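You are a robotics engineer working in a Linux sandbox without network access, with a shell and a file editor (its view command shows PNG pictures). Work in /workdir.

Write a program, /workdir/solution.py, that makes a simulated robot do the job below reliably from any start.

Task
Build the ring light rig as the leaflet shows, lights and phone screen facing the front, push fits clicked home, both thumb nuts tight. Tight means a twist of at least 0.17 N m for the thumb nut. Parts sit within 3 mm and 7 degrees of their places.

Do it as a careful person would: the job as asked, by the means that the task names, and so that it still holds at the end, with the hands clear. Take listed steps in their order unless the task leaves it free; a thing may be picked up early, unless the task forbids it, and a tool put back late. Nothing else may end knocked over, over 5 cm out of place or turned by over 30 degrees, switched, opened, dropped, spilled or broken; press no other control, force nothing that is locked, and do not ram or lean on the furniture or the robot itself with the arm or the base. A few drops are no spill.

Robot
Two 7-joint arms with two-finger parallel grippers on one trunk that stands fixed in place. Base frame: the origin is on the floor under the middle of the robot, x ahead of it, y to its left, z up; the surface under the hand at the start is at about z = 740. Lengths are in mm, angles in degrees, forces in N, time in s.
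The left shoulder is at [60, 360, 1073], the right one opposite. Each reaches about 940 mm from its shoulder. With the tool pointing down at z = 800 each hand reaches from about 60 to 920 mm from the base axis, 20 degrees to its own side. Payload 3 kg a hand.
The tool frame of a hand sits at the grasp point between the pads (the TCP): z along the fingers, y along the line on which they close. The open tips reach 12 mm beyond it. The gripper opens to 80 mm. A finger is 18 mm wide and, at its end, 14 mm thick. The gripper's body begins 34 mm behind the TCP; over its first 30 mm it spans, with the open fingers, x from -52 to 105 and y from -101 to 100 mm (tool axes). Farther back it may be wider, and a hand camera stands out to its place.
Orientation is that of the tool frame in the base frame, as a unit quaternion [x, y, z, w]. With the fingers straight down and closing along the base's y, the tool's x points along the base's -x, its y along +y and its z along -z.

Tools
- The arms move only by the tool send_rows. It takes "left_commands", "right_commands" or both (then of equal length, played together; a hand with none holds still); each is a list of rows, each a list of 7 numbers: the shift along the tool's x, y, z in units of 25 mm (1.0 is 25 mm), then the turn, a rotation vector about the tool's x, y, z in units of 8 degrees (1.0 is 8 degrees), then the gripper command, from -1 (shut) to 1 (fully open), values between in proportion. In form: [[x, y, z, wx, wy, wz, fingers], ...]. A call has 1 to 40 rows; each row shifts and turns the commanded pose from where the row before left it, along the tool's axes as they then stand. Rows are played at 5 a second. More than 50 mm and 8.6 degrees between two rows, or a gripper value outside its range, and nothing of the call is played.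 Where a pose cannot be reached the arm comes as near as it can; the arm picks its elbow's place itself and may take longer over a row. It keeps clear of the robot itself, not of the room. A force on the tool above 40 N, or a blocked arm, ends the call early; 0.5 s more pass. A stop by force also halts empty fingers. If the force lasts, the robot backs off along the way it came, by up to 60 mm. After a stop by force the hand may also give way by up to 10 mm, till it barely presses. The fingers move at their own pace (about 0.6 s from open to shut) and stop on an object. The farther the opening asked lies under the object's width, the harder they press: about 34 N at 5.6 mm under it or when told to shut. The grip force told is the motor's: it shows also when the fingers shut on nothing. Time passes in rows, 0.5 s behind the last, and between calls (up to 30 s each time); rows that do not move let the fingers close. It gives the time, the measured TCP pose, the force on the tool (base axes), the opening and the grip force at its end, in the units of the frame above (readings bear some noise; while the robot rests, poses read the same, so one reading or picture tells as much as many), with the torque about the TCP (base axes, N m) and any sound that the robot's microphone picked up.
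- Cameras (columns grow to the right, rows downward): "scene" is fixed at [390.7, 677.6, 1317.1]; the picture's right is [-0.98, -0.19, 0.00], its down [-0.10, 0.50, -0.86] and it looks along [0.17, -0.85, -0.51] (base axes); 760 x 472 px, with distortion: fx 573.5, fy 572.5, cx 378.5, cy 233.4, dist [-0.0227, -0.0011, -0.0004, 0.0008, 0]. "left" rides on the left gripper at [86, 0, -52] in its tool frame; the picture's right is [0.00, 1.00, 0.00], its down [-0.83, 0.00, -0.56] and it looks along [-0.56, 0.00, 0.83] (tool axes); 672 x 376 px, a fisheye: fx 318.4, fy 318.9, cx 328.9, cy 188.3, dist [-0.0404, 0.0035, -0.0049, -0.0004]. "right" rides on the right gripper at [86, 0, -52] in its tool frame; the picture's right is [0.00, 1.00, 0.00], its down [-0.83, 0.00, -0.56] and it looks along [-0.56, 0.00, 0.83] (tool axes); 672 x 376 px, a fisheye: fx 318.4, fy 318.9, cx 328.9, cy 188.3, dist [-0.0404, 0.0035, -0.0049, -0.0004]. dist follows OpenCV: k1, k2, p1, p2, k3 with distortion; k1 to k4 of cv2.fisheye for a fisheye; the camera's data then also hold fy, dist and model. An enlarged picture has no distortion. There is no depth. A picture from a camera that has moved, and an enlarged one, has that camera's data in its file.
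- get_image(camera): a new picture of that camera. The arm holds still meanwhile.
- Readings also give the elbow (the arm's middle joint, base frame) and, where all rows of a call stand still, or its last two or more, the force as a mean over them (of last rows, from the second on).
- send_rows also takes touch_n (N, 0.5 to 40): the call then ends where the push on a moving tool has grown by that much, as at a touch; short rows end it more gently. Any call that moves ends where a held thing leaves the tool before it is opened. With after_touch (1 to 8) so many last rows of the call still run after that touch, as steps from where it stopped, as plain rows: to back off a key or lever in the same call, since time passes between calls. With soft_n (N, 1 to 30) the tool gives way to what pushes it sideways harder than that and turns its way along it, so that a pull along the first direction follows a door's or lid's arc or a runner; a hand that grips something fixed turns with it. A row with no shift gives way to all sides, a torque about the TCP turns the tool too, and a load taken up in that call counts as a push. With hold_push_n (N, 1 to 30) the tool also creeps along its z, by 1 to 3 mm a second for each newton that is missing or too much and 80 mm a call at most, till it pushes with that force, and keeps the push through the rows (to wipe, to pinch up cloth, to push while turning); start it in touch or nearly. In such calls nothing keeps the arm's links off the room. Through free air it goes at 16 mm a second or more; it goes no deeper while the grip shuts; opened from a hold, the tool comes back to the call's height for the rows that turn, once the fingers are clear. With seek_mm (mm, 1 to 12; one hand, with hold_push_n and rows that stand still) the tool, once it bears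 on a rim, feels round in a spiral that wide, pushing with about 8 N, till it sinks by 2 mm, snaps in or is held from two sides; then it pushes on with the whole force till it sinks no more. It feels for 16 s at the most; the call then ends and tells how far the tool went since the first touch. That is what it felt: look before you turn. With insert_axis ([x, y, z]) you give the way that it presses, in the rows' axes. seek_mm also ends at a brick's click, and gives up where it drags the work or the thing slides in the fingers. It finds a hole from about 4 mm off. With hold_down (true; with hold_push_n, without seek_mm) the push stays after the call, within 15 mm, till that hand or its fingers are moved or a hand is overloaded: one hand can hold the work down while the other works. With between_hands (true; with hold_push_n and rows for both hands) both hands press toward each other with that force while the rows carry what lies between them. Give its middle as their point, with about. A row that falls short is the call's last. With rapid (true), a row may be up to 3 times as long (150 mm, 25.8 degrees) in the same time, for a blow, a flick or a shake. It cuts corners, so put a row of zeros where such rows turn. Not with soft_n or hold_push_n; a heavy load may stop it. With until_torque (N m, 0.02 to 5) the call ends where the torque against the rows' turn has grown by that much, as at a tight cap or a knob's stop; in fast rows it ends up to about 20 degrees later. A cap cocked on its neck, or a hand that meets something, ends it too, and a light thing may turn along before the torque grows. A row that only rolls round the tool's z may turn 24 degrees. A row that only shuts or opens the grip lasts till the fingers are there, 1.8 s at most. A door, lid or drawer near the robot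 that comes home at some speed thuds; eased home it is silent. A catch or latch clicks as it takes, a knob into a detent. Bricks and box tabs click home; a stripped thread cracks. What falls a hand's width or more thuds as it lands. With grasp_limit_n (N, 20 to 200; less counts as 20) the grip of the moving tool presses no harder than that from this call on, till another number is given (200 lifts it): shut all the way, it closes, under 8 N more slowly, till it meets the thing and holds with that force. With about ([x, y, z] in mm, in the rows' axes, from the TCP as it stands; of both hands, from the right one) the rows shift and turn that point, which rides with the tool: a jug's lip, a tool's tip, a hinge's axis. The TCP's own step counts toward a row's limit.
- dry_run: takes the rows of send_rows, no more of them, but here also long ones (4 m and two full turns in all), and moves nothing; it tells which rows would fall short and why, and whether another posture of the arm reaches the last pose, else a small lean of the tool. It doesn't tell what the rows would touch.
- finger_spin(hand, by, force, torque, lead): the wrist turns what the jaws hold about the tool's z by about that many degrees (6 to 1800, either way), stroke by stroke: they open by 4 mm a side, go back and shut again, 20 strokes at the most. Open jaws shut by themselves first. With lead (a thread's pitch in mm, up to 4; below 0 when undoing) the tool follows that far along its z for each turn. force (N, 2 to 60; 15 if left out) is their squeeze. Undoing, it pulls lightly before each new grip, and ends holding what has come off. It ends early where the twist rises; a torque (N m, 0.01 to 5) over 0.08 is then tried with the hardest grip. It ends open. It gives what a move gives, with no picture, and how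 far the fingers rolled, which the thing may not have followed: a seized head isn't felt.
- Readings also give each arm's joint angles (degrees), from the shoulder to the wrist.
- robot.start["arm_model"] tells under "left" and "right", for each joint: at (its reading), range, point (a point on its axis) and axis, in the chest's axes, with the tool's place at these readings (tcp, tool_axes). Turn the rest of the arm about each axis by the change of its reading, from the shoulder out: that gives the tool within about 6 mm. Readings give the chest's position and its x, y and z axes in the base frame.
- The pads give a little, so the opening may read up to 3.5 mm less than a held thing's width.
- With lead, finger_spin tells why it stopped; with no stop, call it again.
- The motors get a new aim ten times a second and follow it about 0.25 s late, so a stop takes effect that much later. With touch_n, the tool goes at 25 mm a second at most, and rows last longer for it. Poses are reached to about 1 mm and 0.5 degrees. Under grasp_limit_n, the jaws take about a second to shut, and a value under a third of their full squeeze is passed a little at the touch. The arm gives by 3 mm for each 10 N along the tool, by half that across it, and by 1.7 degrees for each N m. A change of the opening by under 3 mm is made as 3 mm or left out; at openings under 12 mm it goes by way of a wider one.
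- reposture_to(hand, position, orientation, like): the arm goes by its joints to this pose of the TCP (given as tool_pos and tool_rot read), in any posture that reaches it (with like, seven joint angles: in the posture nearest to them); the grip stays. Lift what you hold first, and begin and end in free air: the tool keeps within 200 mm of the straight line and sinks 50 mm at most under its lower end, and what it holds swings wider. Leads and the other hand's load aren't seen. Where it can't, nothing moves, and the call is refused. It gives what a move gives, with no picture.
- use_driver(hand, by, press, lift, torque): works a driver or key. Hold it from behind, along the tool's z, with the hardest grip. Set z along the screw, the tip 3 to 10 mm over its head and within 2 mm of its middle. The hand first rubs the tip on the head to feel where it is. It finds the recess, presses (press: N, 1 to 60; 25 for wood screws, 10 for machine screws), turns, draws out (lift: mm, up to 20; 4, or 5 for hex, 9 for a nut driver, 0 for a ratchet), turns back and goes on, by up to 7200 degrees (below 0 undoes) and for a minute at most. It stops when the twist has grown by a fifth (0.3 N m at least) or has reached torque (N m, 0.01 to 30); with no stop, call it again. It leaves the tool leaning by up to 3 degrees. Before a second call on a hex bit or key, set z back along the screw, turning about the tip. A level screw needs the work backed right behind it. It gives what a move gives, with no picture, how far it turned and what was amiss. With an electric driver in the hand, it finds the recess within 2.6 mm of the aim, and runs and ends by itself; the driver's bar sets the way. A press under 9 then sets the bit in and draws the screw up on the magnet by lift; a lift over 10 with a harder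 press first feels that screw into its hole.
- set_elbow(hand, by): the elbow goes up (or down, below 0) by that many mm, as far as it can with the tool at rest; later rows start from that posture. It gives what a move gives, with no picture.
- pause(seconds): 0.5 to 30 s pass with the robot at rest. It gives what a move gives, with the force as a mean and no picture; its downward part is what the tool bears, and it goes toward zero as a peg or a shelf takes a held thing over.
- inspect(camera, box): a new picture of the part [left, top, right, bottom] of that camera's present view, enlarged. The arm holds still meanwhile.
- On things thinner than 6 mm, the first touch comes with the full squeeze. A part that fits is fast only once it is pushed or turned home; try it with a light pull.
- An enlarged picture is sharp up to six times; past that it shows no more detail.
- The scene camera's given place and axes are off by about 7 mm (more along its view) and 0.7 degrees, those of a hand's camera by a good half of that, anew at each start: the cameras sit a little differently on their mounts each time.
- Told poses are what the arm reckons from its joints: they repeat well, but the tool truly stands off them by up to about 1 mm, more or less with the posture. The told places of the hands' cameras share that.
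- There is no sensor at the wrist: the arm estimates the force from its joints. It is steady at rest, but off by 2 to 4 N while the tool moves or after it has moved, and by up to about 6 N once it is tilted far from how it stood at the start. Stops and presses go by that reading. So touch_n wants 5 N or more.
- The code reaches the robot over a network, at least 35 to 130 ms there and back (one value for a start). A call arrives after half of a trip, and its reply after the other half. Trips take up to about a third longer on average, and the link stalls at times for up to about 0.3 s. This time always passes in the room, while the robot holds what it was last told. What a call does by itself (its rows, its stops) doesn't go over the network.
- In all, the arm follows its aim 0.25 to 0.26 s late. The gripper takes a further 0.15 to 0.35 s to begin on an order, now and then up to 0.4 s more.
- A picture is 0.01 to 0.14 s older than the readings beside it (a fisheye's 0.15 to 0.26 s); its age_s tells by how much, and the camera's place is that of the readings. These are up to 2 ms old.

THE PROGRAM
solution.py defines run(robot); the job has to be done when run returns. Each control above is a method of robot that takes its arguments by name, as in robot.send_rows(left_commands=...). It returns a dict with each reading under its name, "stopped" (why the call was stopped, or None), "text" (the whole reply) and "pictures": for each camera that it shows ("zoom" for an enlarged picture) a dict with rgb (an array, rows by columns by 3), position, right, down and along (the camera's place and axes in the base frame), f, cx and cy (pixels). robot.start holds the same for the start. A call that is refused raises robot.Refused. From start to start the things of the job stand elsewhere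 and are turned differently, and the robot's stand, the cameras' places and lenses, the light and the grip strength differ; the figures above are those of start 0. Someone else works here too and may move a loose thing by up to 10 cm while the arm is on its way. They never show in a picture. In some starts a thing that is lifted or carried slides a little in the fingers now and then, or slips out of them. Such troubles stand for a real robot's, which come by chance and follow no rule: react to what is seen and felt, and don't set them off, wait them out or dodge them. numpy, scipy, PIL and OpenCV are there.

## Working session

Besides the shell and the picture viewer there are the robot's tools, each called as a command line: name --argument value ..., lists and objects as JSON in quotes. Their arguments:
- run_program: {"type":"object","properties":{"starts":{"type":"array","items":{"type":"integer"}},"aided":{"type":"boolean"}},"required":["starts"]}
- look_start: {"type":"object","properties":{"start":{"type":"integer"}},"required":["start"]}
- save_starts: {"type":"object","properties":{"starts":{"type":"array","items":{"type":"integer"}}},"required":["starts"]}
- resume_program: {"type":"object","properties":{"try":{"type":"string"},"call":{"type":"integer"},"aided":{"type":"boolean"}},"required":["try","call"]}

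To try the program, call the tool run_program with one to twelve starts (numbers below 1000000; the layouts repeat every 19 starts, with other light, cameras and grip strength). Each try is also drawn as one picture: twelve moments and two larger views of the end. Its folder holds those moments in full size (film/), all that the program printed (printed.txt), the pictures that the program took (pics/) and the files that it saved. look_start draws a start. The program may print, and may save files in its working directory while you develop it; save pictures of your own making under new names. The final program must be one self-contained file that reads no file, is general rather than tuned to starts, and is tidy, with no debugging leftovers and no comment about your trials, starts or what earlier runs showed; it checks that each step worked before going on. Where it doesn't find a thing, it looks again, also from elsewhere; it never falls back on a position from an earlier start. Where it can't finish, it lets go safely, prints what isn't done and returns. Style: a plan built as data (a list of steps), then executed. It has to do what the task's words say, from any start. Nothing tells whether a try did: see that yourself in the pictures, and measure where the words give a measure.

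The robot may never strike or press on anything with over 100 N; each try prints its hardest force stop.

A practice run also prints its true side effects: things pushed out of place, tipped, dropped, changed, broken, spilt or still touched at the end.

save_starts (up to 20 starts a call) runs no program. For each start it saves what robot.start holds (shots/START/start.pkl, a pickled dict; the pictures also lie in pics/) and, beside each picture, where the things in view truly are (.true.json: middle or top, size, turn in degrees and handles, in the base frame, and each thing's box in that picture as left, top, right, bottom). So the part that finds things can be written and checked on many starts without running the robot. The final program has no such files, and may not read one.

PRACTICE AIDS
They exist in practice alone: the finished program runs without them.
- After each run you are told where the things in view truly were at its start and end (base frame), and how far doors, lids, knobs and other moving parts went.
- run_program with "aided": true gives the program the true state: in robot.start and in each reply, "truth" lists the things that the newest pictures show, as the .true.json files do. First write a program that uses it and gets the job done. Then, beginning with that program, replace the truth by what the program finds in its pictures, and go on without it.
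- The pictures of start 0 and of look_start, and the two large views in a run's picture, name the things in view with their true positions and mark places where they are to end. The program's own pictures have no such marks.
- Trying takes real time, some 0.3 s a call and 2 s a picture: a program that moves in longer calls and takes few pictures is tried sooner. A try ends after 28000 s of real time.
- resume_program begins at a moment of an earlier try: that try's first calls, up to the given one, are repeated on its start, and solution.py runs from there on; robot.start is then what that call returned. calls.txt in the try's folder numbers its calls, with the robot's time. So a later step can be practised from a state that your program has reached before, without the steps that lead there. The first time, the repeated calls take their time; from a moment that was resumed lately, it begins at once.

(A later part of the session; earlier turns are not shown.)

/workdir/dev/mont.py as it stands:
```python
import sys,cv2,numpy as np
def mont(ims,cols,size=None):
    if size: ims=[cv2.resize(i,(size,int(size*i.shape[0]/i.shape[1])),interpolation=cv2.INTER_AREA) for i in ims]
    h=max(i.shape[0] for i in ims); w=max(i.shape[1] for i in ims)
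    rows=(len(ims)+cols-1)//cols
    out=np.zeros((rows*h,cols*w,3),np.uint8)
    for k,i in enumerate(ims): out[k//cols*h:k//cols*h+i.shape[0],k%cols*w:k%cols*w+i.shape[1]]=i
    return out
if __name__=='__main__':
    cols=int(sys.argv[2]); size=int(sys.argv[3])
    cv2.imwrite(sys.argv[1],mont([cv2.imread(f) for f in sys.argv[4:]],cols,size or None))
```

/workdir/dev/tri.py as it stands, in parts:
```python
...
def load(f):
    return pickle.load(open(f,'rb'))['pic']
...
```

run_program --starts '[0,1,2,3,4,5,6,7,8,9]' --aided true

```text
start 0: the program ran to its end; ended at 16 s after 10 calls; force stops 0; side effects: none; picture: runs/011_start0/film.png
truly, at the start (base frame, mm): weighted base middle [657.0, -228.0, 761.0], turned 176.0 degrees; cross bar middle [736.0, 108.0, 756.0], turned 96.0 degrees; microphone holder middle [618.0, 104.0, 756.0], turned 28.0 degrees; fill light middle [469.0, 69.0, 766.0], turned -107.0 degrees; pink phone middle [807.0, -416.0, 823.0], turned -121.0 degrees; square column middle [486.0, -412.0, 802.0], turned -116.0 degrees; thumb nut middle [513.0, -171.0, 748.0], turned -102.0 degrees; thumb nut middle [471.0, -267.0, 748.0], turned 29.0 degrees; microphone middle [811.0, -160.0, 751.0], turned -176.0 degrees; foam windshield middle [590.0, -104.0, 758.0], turned 126.0 degrees; ring light middle [603.0, -602.0, 752.0], turned -56.0 degrees; phone cradle middle [638.0, -390.0, 753.0], turned 110.0 degrees
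truly, at the end (base frame, mm): weighted base middle [657.0, -228.0, 761.0], turned 176.0 degrees; cross bar middle [736.0, 108.0, 756.0], turned 96.0 degrees; microphone holder middle [618.0, 104.0, 756.0], turned 28.0 degrees; fill light middle [469.0, 69.0, 766.0], turned -107.0 degrees; pink phone middle [807.0, -416.0, 823.0], turned -121.0 degrees; square column middle [486.0, -412.0, 802.0], turned -116.0 degrees; thumb nut middle [513.0, -171.0, 748.0], turned -102.0 degrees; thumb nut middle [471.0, -267.0, 748.0], turned 29.0 degrees; microphone middle [811.0, -160.0, 751.0], turned -176.0 degrees; foam windshield middle [590.0, -104.0, 758.0], turned 126.0 degrees; ring light middle [603.0, -602.0, 752.0], turned -56.0 degrees; phone cradle middle [638.0, -390.0, 753.0], turned 110.0 degrees

start 1: the program ran to its end; ended at 17 s after 10 calls; force stops 0; side effects: none; picture: runs/011_start1/film.png
truly, at the start (base frame, mm): weighted base middle [706.0, -244.0, 761.0], turned 64.0 degrees; cross bar middle [702.0, -45.0, 756.0], turned 177.0 degrees; microphone holder middle [451.0, -159.0, 756.0], turned -106.0 degrees; fill light middle [499.0, 124.0, 766.0], turned -102.0 degrees; pink phone middle [676.0, -448.0, 823.0], turned -61.0 degrees; square column middle [573.0, -419.0, 802.0], turned -123.0 degrees; thumb nut middle [552.0, -213.0, 748.0], turned 33.0 degrees; thumb nut middle [555.0, -323.0, 748.0], turned -131.0 degrees; microphone middle [473.0, 12.0, 751.0], turned 21.0 degrees; foam windshield middle [769.0, 124.0, 758.0], turned -164.0 degrees; ring light middle [741.0, -602.0, 752.0], turned -90.0 degrees; phone cradle middle [515.0, -550.0, 753.0], turned -62.0 degrees; phone rest middle [676.0,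 -448.0, 755.0], turned -61.0 degrees
truly, at the end (base frame, mm): weighted base middle [706.0, -244.0, 761.0], turned 64.0 degrees; cross bar middle [702.0, -45.0, 756.0], turned 177.0 degrees; microphone holder middle [451.0, -159.0, 756.0], turned -106.0 degrees; fill light middle [499.0, 124.0, 766.0], turned -102.0 degrees; pink phone middle [676.0, -448.0, 823.0], turned -61.0 degrees; square column middle [573.0, -419.0, 802.0], turned -123.0 degrees; thumb nut middle [552.0, -213.0, 748.0], turned 33.0 degrees; thumb nut middle [555.0, -323.0, 748.0], turned -131.0 degrees; microphone middle [473.0, 12.0, 751.0], turned 21.0 degrees; foam windshield middle [769.0, 124.0, 758.0], turned -164.0 degrees; ring light middle [741.0, -602.0, 752.0], turned -90.0 degrees; phone cradle middle [515.0, -550.0, 753.0], turned -62.0 degrees; phone rest middle [676.0, -448.0, 755.0], turned -61.0 degrees

start 2: the program ran to its end; ended at 16 s after 10 calls; force stops 0; side effects: none; picture: runs/011_start2/film.png
truly, at the start (base frame, mm): weighted base middle [674.0, -246.0, 761.0], turned 179.0 degrees; cross bar middle [687.0, 94.0, 756.0], turned 106.0 degrees; microphone holder middle [564.0, -358.0, 756.0], turned -7.0 degrees; fill light middle [516.0, 88.0, 766.0], turned -154.0 degrees; pink phone middle [718.0, -420.0, 823.0], turned -66.0 degrees; square column middle [478.0, -417.0, 802.0], turned -86.0 degrees; thumb nut middle [539.0, -226.0, 748.0], turned -50.0 degrees; thumb nut middle [428.0, -228.0, 748.0], turned -82.0 degrees; microphone middle [733.0, -116.0, 751.0], turned -47.0 degrees; foam windshield middle [558.0, -114.0, 758.0], turned 12.0 degrees; ring light middle [603.0, -592.0, 752.0], turned -88.0 degrees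; phone cradle middle [425.0, -525.0, 753.0], turned 1.0 degrees; phone rest middle [718.0, -420.0, 755.0], turned -66.0 degrees
truly, at the end (base frame, mm): weighted base middle [674.0, -246.0, 761.0], turned 179.0 degrees; cross bar middle [687.0, 94.0, 756.0], turned 106.0 degrees; microphone holder middle [564.0, -358.0, 756.0], turned -7.0 degrees; fill light middle [516.0, 88.0, 766.0], turned -154.0 degrees; pink phone middle [718.0, -420.0, 823.0], turned -66.0 degrees; square column middle [478.0, -417.0, 802.0], turned -86.0 degrees; thumb nut middle [539.0, -226.0, 748.0], turned -50.0 degrees; thumb nut middle [428.0, -228.0, 748.0], turned -82.0 degrees; microphone middle [733.0, -116.0, 751.0], turned -47.0 degrees; foam windshield middle [558.0, -114.0, 758.0], turned 12.0 degrees; ring light middle [603.0, -592.0, 752.0], turned -88.0 degrees; phone cradle middle [425.0, -525.0, 753.0], turned 1.0 degrees; phone rest middle [718.0, -420.0, 755.0], turned -66.0 degrees

start 3: the program ran to its end; ended at 17 s after 10 calls; force stops 0; side effects: none; picture: runs/011_start3/film.png
truly, at the start (base frame, mm): weighted base middle [750.0, -257.0, 761.0], turned -74.0 degrees; cross bar middle [804.0, 95.0, 756.0], turned 91.0 degrees; microphone holder middle [547.0, -122.0, 756.0], turned 48.0 degrees; fill light middle [643.0, 71.0, 766.0], turned 6.0 degrees; pink phone middle [778.0, -444.0, 823.0], turned -79.0 degrees; square column middle [487.0, -346.0, 802.0], turned -65.0 degrees; thumb nut middle [653.0, -94.0, 748.0], turned -8.0 degrees; thumb nut middle [540.0, -261.0, 748.0], turned -155.0 degrees; microphone middle [502.0, -8.0, 751.0], turned -51.0 degrees; foam windshield middle [706.0, 227.0, 758.0],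 turned -140.0 degrees; ring light middle [683.0, -593.0, 752.0], turned -90.0 degrees; phone cradle middle [673.0, -424.0, 753.0], turned 21.0 degrees; phone rest middle [778.0, -444.0, 755.0], turned -79.0 degrees; leaflet middle [1008.0, -273.0, 873.0], turned -101.0 degrees
truly, at the end (base frame, mm): weighted base middle [750.0, -257.0, 761.0], turned -74.0 degrees; cross bar middle [804.0, 95.0, 756.0], turned 91.0 degrees; microphone holder middle [547.0, -122.0, 756.0], turned 48.0 degrees; fill light middle [643.0, 71.0, 766.0], turned 6.0 degrees; pink phone middle [778.0, -444.0, 823.0], turned -79.0 degrees; square column middle [487.0, -346.0, 802.0], turned -65.0 degrees; thumb nut middle [653.0, -94.0, 748.0], turned -8.0 degrees; thumb nut middle [540.0, -261.0, 748.0], turned -155.0 degrees; microphone middle [502.0, -8.0, 751.0], turned -51.0 degrees; foam windshield middle [706.0, 227.0, 758.0], turned -140.0 degrees; ring light middle [683.0, -593.0, 752.0], turned -90.0 degrees; phone cradle middle [673.0, -424.0, 753.0], turned 21.0 degrees

start 4: the program ran to its end; ended at 16 s after 10 calls; force stops 0; side effects: none; picture: runs/011_start4/film.png
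truly, at the start (base frame, mm): weighted base middle [790.0, -125.0, 761.0], turned -53.0 degrees; cross bar middle [862.0, 161.0, 756.0], turned 66.0 degrees; microphone holder middle [686.0, 77.0, 756.0], turned -5.0 degrees; fill light middle [646.0, 215.0, 766.0], turned -107.0 degrees; pink phone middle [892.0, -324.0, 823.0], turned -77.0 degrees; square column middle [726.0, -287.0, 802.0], turned -80.0 degrees; thumb nut middle [577.0, -108.0, 748.0], turned -80.0 degrees; thumb nut middle [627.0, -257.0, 748.0], turned 15.0 degrees; microphone middle [568.0, 155.0, 751.0], turned 36.0 degrees; foam windshield middle [582.0, 48.0, 758.0], turned -155.0 degrees; ring light middle [837.0, -510.0, 752.0], turned -80.0 degrees; phone cradle middle [563.0, -478.0, 753.0], turned -108.0 degrees
truly, at the end (base frame, mm): weighted base middle [790.0, -125.0, 761.0], turned -53.0 degrees; cross bar middle [862.0, 161.0, 756.0], turned 66.0 degrees; microphone holder middle [686.0, 77.0, 756.0], turned -5.0 degrees; fill light middle [646.0, 215.0, 766.0], turned -107.0 degrees; pink phone middle [892.0, -324.0, 823.0], turned -77.0 degrees; square column middle [726.0, -287.0, 802.0], turned -80.0 degrees; thumb nut middle [577.0, -108.0, 748.0], turned -80.0 degrees; thumb nut middle [627.0, -257.0, 748.0], turned 15.0 degrees; microphone middle [568.0, 155.0, 751.0], turned 36.0 degrees; foam windshield middle [582.0, 48.0, 758.0], turned -155.0 degrees; ring light middle [837.0, -510.0, 752.0], turned -80.0 degrees; phone cradle middle [563.0, -478.0, 753.0], turned -108.0 degrees

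start 5: the program ran to its end; ended at 17 s after 10 calls; force stops 0; side effects: none; picture: runs/011_start5/film.png
truly, at the start (base frame, mm): weighted base middle [627.0, -161.0, 761.0], turned -96.0 degrees; cross bar middle [713.0, 151.0, 756.0], turned -89.0 degrees; microphone holder middle [492.0, -71.0, 756.0], turned 65.0 degrees; fill light middle [568.0, 115.0, 766.0], turned -1.0 degrees; pink phone middle [630.0, -342.0, 823.0], turned -66.0 degrees; square column middle [451.0, -309.0, 802.0], turned -119.0 degrees; thumb nut middle [511.0, -285.0, 748.0], turned 36.0 degrees; thumb nut middle [460.0, -199.0, 748.0], turned 17.0 degrees; microphone middle [847.0, 17.0, 751.0], turned -104.0 degrees; foam windshield middle [620.0, 6.0, 758.0], turned 170.0 degrees; ring light middle [676.0, -547.0, 752.0], turned -76.0 degrees; phone cradle middle [735.0, -342.0, 753.0], turned 108.0 degrees; phone rest middle [630.0, -342.0, 755.0], turned -66.0 degrees; leaflet middle [921.0, -261.0, 873.0], turned -86.0 degrees
truly, at the end (base frame, mm): weighted base middle [627.0, -161.0, 761.0], turned -96.0 degrees; cross bar middle [713.0, 151.0, 756.0], turned -89.0 degrees; microphone holder middle [492.0, -71.0, 756.0], turned 65.0 degrees; fill light middle [568.0, 115.0, 766.0], turned -1.0 degrees; pink phone middle [630.0, -342.0, 823.0], turned -66.0 degrees; square column middle [451.0, -309.0, 802.0], turned -119.0 degrees; thumb nut middle [511.0, -285.0, 748.0], turned 36.0 degrees; thumb nut middle [460.0, -199.0, 748.0], turned 17.0 degrees; microphone middle [847.0, 17.0, 751.0], turned -104.0 degrees; foam windshield middle [620.0, 6.0, 758.0], turned 170.0 degrees; ring light middle [676.0, -547.0, 752.0], turned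 -76.0 degrees; phone cradle middle [735.0, -342.0, 753.0], turned 108.0 degrees; phone rest middle [630.0, -342.0, 755.0], turned -66.0 degrees; leaflet middle [921.0, -261.0, 873.0], turned -86.0 degrees

start 6: the program ran to its end; ended at 17 s after 10 calls; force stops 0; side effects: none; picture: runs/011_start6/film.png
truly, at the start (base frame, mm): weighted base middle [511.0, -158.0, 761.0], turned 79.0 degrees; cross bar middle [690.0, 64.0, 756.0], turned 89.0 degrees; microphone holder middle [463.0, 141.0, 756.0], turned 7.0 degrees; fill light middle [363.0, 167.0, 766.0], turned -99.0 degrees; pink phone middle [592.0, -354.0, 823.0], turned -95.0 degrees; square column middle [492.0, -310.0, 802.0], turned -69.0 degrees; thumb nut middle [346.0, -192.0, 748.0], turned 120.0 degrees; thumb nut middle [346.0, -266.0, 748.0], turned 35.0 degrees; microphone middle [361.0, -59.0, 751.0], turned -145.0 degrees; foam windshield middle [556.0, 23.0, 758.0], turned 168.0 degrees; ring light middle [567.0, -500.0, 752.0], turned -90.0 degrees; phone cradle middle [396.0, -432.0, 753.0], turned 122.0 degrees; phone rest middle [592.0, -354.0, 755.0], turned -95.0 degrees
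truly, at the end (base frame, mm): weighted base middle [511.0, -158.0, 761.0], turned 79.0 degrees; cross bar middle [690.0, 64.0, 756.0], turned 89.0 degrees; microphone holder middle [463.0, 141.0, 756.0], turned 7.0 degrees; fill light middle [363.0, 167.0, 766.0], turned -99.0 degrees; pink phone middle [592.0, -354.0, 823.0], turned -95.0 degrees; square column middle [492.0, -310.0, 802.0], turned -69.0 degrees; thumb nut middle [346.0, -192.0, 748.0], turned 120.0 degrees; thumb nut middle [346.0, -266.0, 748.0], turned 35.0 degrees; microphone middle [361.0, -59.0, 751.0], turned -145.0 degrees; foam windshield middle [556.0, 23.0, 758.0], turned 168.0 degrees; ring light middle [567.0, -500.0, 752.0], turned -90.0 degrees; phone cradle middle [396.0, -432.0, 753.0], turned 122.0 degrees; phone rest middle [592.0, -354.0, 755.0], turned -95.0 degrees; leaflet middle [896.0, -152.0, 873.0], turned -90.0 degrees

start 7: the program ran to its end; ended at 17 s after 10 calls; force stops 0; side effects: none; picture: runs/011_start7/film.png
truly, at the start (base frame, mm): weighted base middle [675.0, -222.0, 761.0], turned -12.0 degrees; cross bar middle [739.0, 40.0, 756.0], turned -99.0 degrees; microphone holder middle [575.0, 59.0, 756.0], turned -6.0 degrees; fill light middle [413.0, 58.0, 766.0], turned -88.0 degrees; pink phone middle [662.0, -425.0, 823.0], turned -127.0 degrees; square column middle [481.0, -305.0, 802.0], turned -107.0 degrees; thumb nut middle [426.0, -212.0, 748.0], turned -75.0 degrees; thumb nut middle [435.0, -377.0, 748.0], turned 138.0 degrees; microphone middle [506.0, -135.0, 751.0], turned 171.0 degrees; foam windshield middle [479.0, -30.0, 758.0], turned 32.0 degrees; ring light middle [627.0, -604.0, 752.0], turned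 -106.0 degrees; phone cradle middle [382.0, -465.0, 753.0], turned 82.0 degrees; phone rest middle [662.0, -425.0, 755.0], turned -127.0 degrees; leaflet middle [924.0, -233.0, 873.0], turned -90.0 degrees
truly, at the end (base frame, mm): weighted base middle [675.0, -222.0, 761.0], turned -12.0 degrees; cross bar middle [739.0, 40.0, 756.0], turned -99.0 degrees; microphone holder middle [575.0, 59.0, 756.0], turned -6.0 degrees; fill light middle [413.0, 58.0, 766.0], turned -88.0 degrees; pink phone middle [662.0, -425.0, 823.0], turned -127.0 degrees; square column middle [481.0, -305.0, 802.0], turned -107.0 degrees; thumb nut middle [426.0, -212.0, 748.0], turned -75.0 degrees; thumb nut middle [435.0, -377.0, 748.0], turned 138.0 degrees; microphone middle [506.0, -135.0, 751.0], turned 171.0 degrees; foam windshield middle [479.0, -30.0, 758.0], turned 32.0 degrees; ring light middle [627.0, -604.0, 752.0], turned -106.0 degrees; phone cradle middle [382.0, -465.0, 753.0], turned 82.0 degrees; phone rest middle [662.0, -425.0, 755.0], turned -127.0 degrees; leaflet middle [924.0, -233.0, 873.0], turned -90.0 degrees

start 8: the program ran to its end; ended at 17 s after 10 calls; force stops 0; side effects: none; picture: runs/011_start8/film.png
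truly, at the start (base frame, mm): weighted base middle [736.0, -107.0, 761.0], turned 4.0 degrees; cross bar middle [740.0, 171.0, 756.0], turned -91.0 degrees; microphone holder middle [564.0, -215.0, 756.0], turned -110.0 degrees; fill light middle [479.0, 213.0, 766.0], turned -49.0 degrees; pink phone middle [698.0, -334.0, 823.0], turned -112.0 degrees; square column middle [444.0, -226.0, 802.0], turned -52.0 degrees; thumb nut middle [524.0, -113.0, 748.0], turned -35.0 degrees; thumb nut middle [460.0, -107.0, 748.0], turned -73.0 degrees; microphone middle [527.0, 120.0, 751.0], turned -43.0 degrees; foam windshield middle [522.0, -8.0, 758.0], turned 142.0 degrees; ring light middle [696.0, -502.0, 752.0], turned -95.0 degrees; phone cradle middle [522.0, -315.0, 753.0], turned 172.0 degrees; phone rest middle [698.0, -334.0, 755.0], turned -112.0 degrees
truly, at the end (base frame, mm): weighted base middle [736.0, -107.0, 761.0], turned 4.0 degrees; cross bar middle [740.0, 171.0, 756.0], turned -91.0 degrees; microphone holder middle [564.0, -215.0, 756.0], turned -110.0 degrees; fill light middle [479.0, 213.0, 766.0], turned -49.0 degrees; pink phone middle [698.0, -334.0, 823.0], turned -112.0 degrees; square column middle [444.0, -226.0, 802.0], turned -52.0 degrees; thumb nut middle [524.0, -113.0, 748.0], turned -35.0 degrees; thumb nut middle [460.0, -107.0, 748.0], turned -73.0 degrees; microphone middle [527.0, 120.0, 751.0], turned -43.0 degrees; foam windshield middle [522.0, -8.0, 758.0], turned 142.0 degrees; ring light middle [696.0, -502.0, 752.0], turned -95.0 degrees; phone cradle middle [522.0, -315.0, 753.0], turned 172.0 degrees; phone rest middle [698.0, -334.0, 755.0], turned -112.0 degrees

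start 9: the program ran to its end; ended at 16 s after 10 calls; force stops 0; side effects: none; picture: runs/011_start9/film.png
truly, at the start (base frame, mm): weighted base middle [721.0, -195.0, 761.0], turned 142.0 degrees; cross bar middle [863.0, 164.0, 756.0], turned 127.0 degrees; microphone holder middle [492.0, 65.0, 756.0], turned 173.0 degrees; fill light middle [515.0, 178.0, 766.0], turned -92.0 degrees; pink phone middle [741.0, -390.0, 823.0], turned -87.0 degrees; square column middle [485.0, -366.0, 802.0], turned -118.0 degrees; thumb nut middle [517.0, -179.0, 748.0], turned -55.0 degrees; thumb nut middle [554.0, -239.0, 748.0], turned -24.0 degrees; microphone middle [661.0, -23.0, 751.0], turned -119.0 degrees; foam windshield middle [574.0, 224.0, 758.0], turned 115.0 degrees; ring light middle [659.0, -554.0, 752.0], turned -95.0 degrees; phone cradle middle [632.0, -400.0, 753.0], turned 105.0 degrees; phone rest middle [741.0, -390.0, 755.0], turned -87.0 degrees
truly, at the end (base frame, mm): weighted base middle [721.0, -195.0, 761.0], turned 142.0 degrees; cross bar middle [863.0, 164.0, 756.0], turned 127.0 degrees; microphone holder middle [492.0, 65.0, 756.0], turned 173.0 degrees; fill light middle [515.0, 178.0, 766.0], turned -92.0 degrees; pink phone middle [741.0, -390.0, 823.0], turned -87.0 degrees; square column middle [485.0, -366.0, 802.0], turned -118.0 degrees; thumb nut middle [517.0, -179.0, 748.0], turned -55.0 degrees; thumb nut middle [554.0, -239.0, 748.0], turned -24.0 degrees; microphone middle [661.0, -23.0, 751.0], turned -119.0 degrees; foam windshield middle [574.0, 224.0, 758.0], turned 115.0 degrees; ring light middle [659.0, -554.0, 752.0], turned -95.0 degrees; phone cradle middle [632.0, -400.0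, 753.0], turned 105.0 degrees; phone rest middle [741.0, -390.0, 755.0], turned -87.0 degrees
```

```bash
cd /workdir
ls runs/011_start0; python3 - <<'EOF'
import pickle,cv2,sys
sys.path.insert(0,'dev')
from mont import mont
ims=[]
for n in (4,6):
    out,truth=pickle.load(open(f'runs/011_start{n}/survey.pkl','rb'))
    ims+=[o[1]['rgb'][...,::-1] for o in out[2:]]+[out[1][1]['rgb'][...,::-1]]
cv2.imwrite('dev/m1.png',mont(ims,3))
EOF
```

```text
calls.txt
film
film.png
pics
printed.txt
solution.py
survey.pkl
```

View /workdir/dev/m1.png

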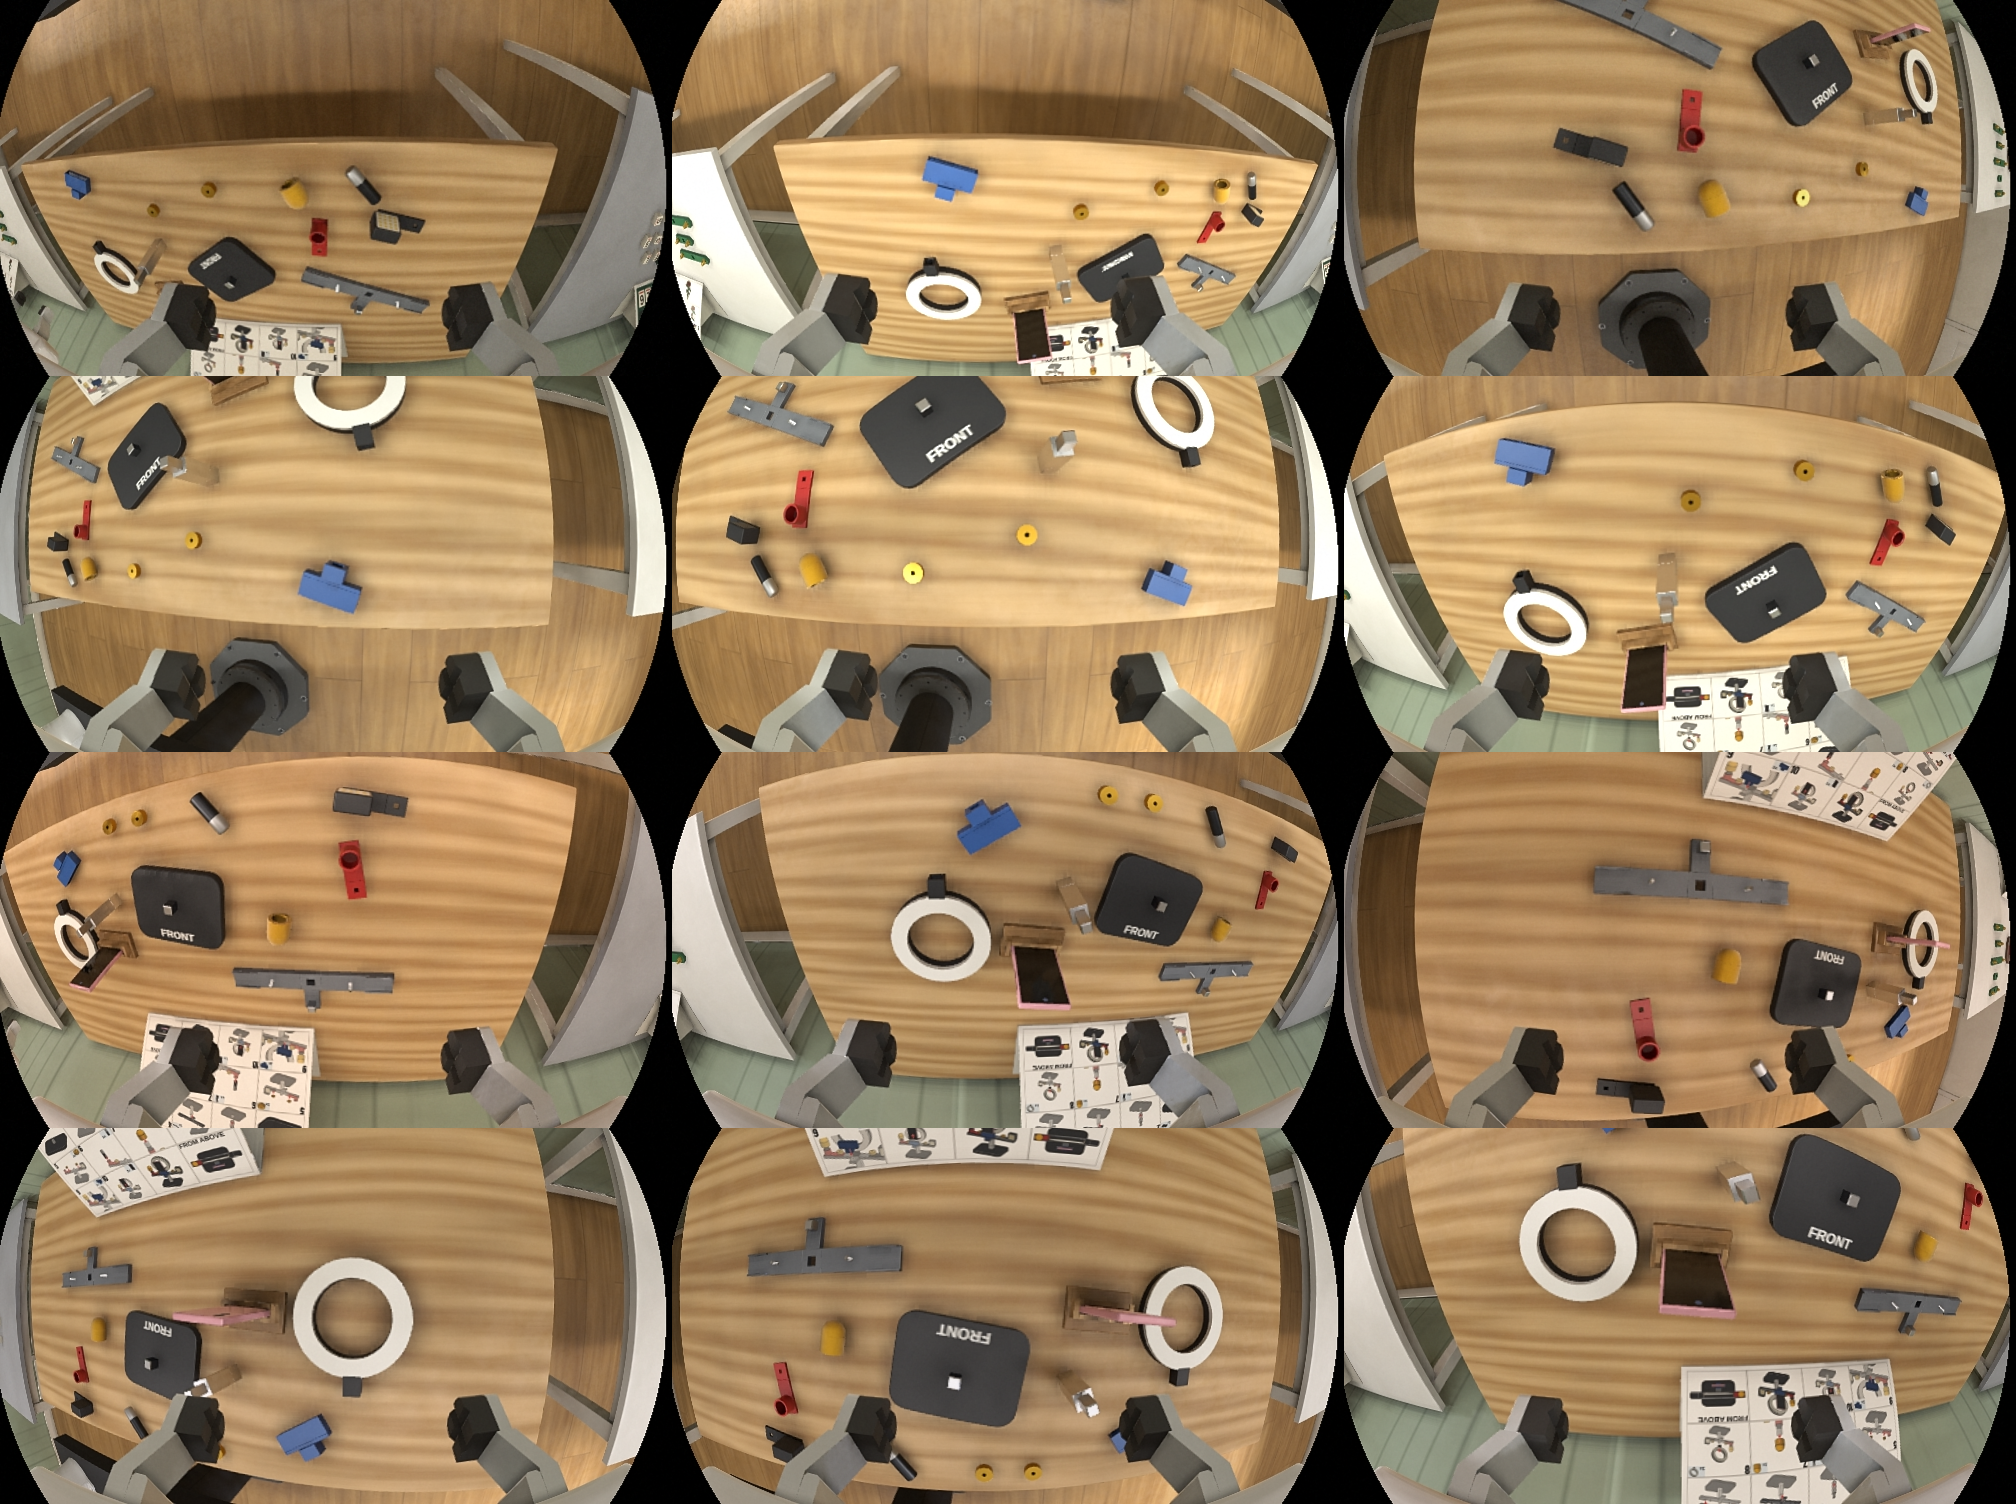

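```bash
cd /workdir/runs && python3 ../dev/mont.py ../dev/m1.png 3 560 004_start0/pink_phone_a.png 004_start0/pink_phone_c.png 005_start4/sc_pink_phone_4.png 004_start0/fill_light_a.png 004_start0/fill_light_c.png 005_start4/sc_fill_light_3.png 005_start4/sc_thumb_nut_6.png 004_start0/phone_cradle_a.png 004_start0/weighted_base_a.png; python3 - <<'EOF'
import pickle
C,P,D,obs=pickle.load(open('/workdir/dev/ba1.pkl','rb'))
for n in D: print(n,D[n])
EOF
```

```text
base {'hx': 90.13, 'hy': 69.88, 'r': 24.37, 'h': 17.31, 'bev': 0.66, 'py': 10.03, 'ph': 8.02, 'top': 37.96, 'ch': 0.08}
column {'h': 12.01, 'sh': 88.95, 'ph': 7.03, 'top': 121.88, 'ch': 0.01, 'line': 24.0}
bar {'hx': 146.0, 'hy': 18.03, 'h': 11.37, 'ah': 14.04, 'ay': -66.4, 'py': -52.51, 'ph': 7.09, 'top': 28.16, 'ch': 0.04, 'sx': 70.78, 'sr': 2.62, 'st': 30.27, 'rx': 96.29, 'ry': 15.09, 'rh': 15.24, 'hole': 7.3}
holder {'x0': -75.16, 'x1': 13.95, 'hy': 14.09, 'h': 5.45, 'cx': -56.09, 'cr': 15.26, 'top': 31.48, 'ci': 11.59, 'hole': 3.58}
fill {'x0': -14.09, 'x1': 74.87, 'hy': 14.08, 'h': 5.46, 'bx0': 35.7, 'bx1': 82.06, 'by0': -12.83, 'by1': 12.95, 'top': 52.2, 'bz': 6.38, 'bev': 1.65, 'hole': 3.59, 'px0': 36.45, 'px1': 78.82, 'pz0': 8.62, 'pz1': 48.56}
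nut {'r': 13.53, 'h': 12.11, 'ri': 3.39}
mic {'r': 10.78, 'ch': 1.19, 'z1': 46.05, 'z2': 68.22, 'r2': 8.52, 'top': 71.27}
foam {'r': 18.97, 'z1': 25.71, 'r1': 18.19, 'z2': 33.72, 'r2': 11.79, 'top': 43.16, 'ri': 13.1}
ring {'h': 11.95, 'sh': 32.26, 'cz': 105.71, 'ro': 79.58, 'ri': 53.23, 'yb': 12.4, 'ym': -4.28, 'yf': -11.8, 'wo': 79.4, 'wi': 53.44, 'hole': 11.58}
cradle {'h': 13.96, 'sh': 19.96, 'hx': 39.57, 'hy': 8.9, 'top': 53.94, 'hole': 8.45, 'line': 27.0, 'sx': 36.5, 'sy': 6.0}
phone {'hx': 35.34, 'hy': 4.53, 'top': 142.84, 'bev': 3.49, 'sx': 31.99, 'sz0': 3.0, 'sz1': 137.62}
rest {'hx': 49.56, 'hy': 29.75, 'h': 10.46, 'bx': 43.61, 'by': 13.25, 'top': 29.18}
```

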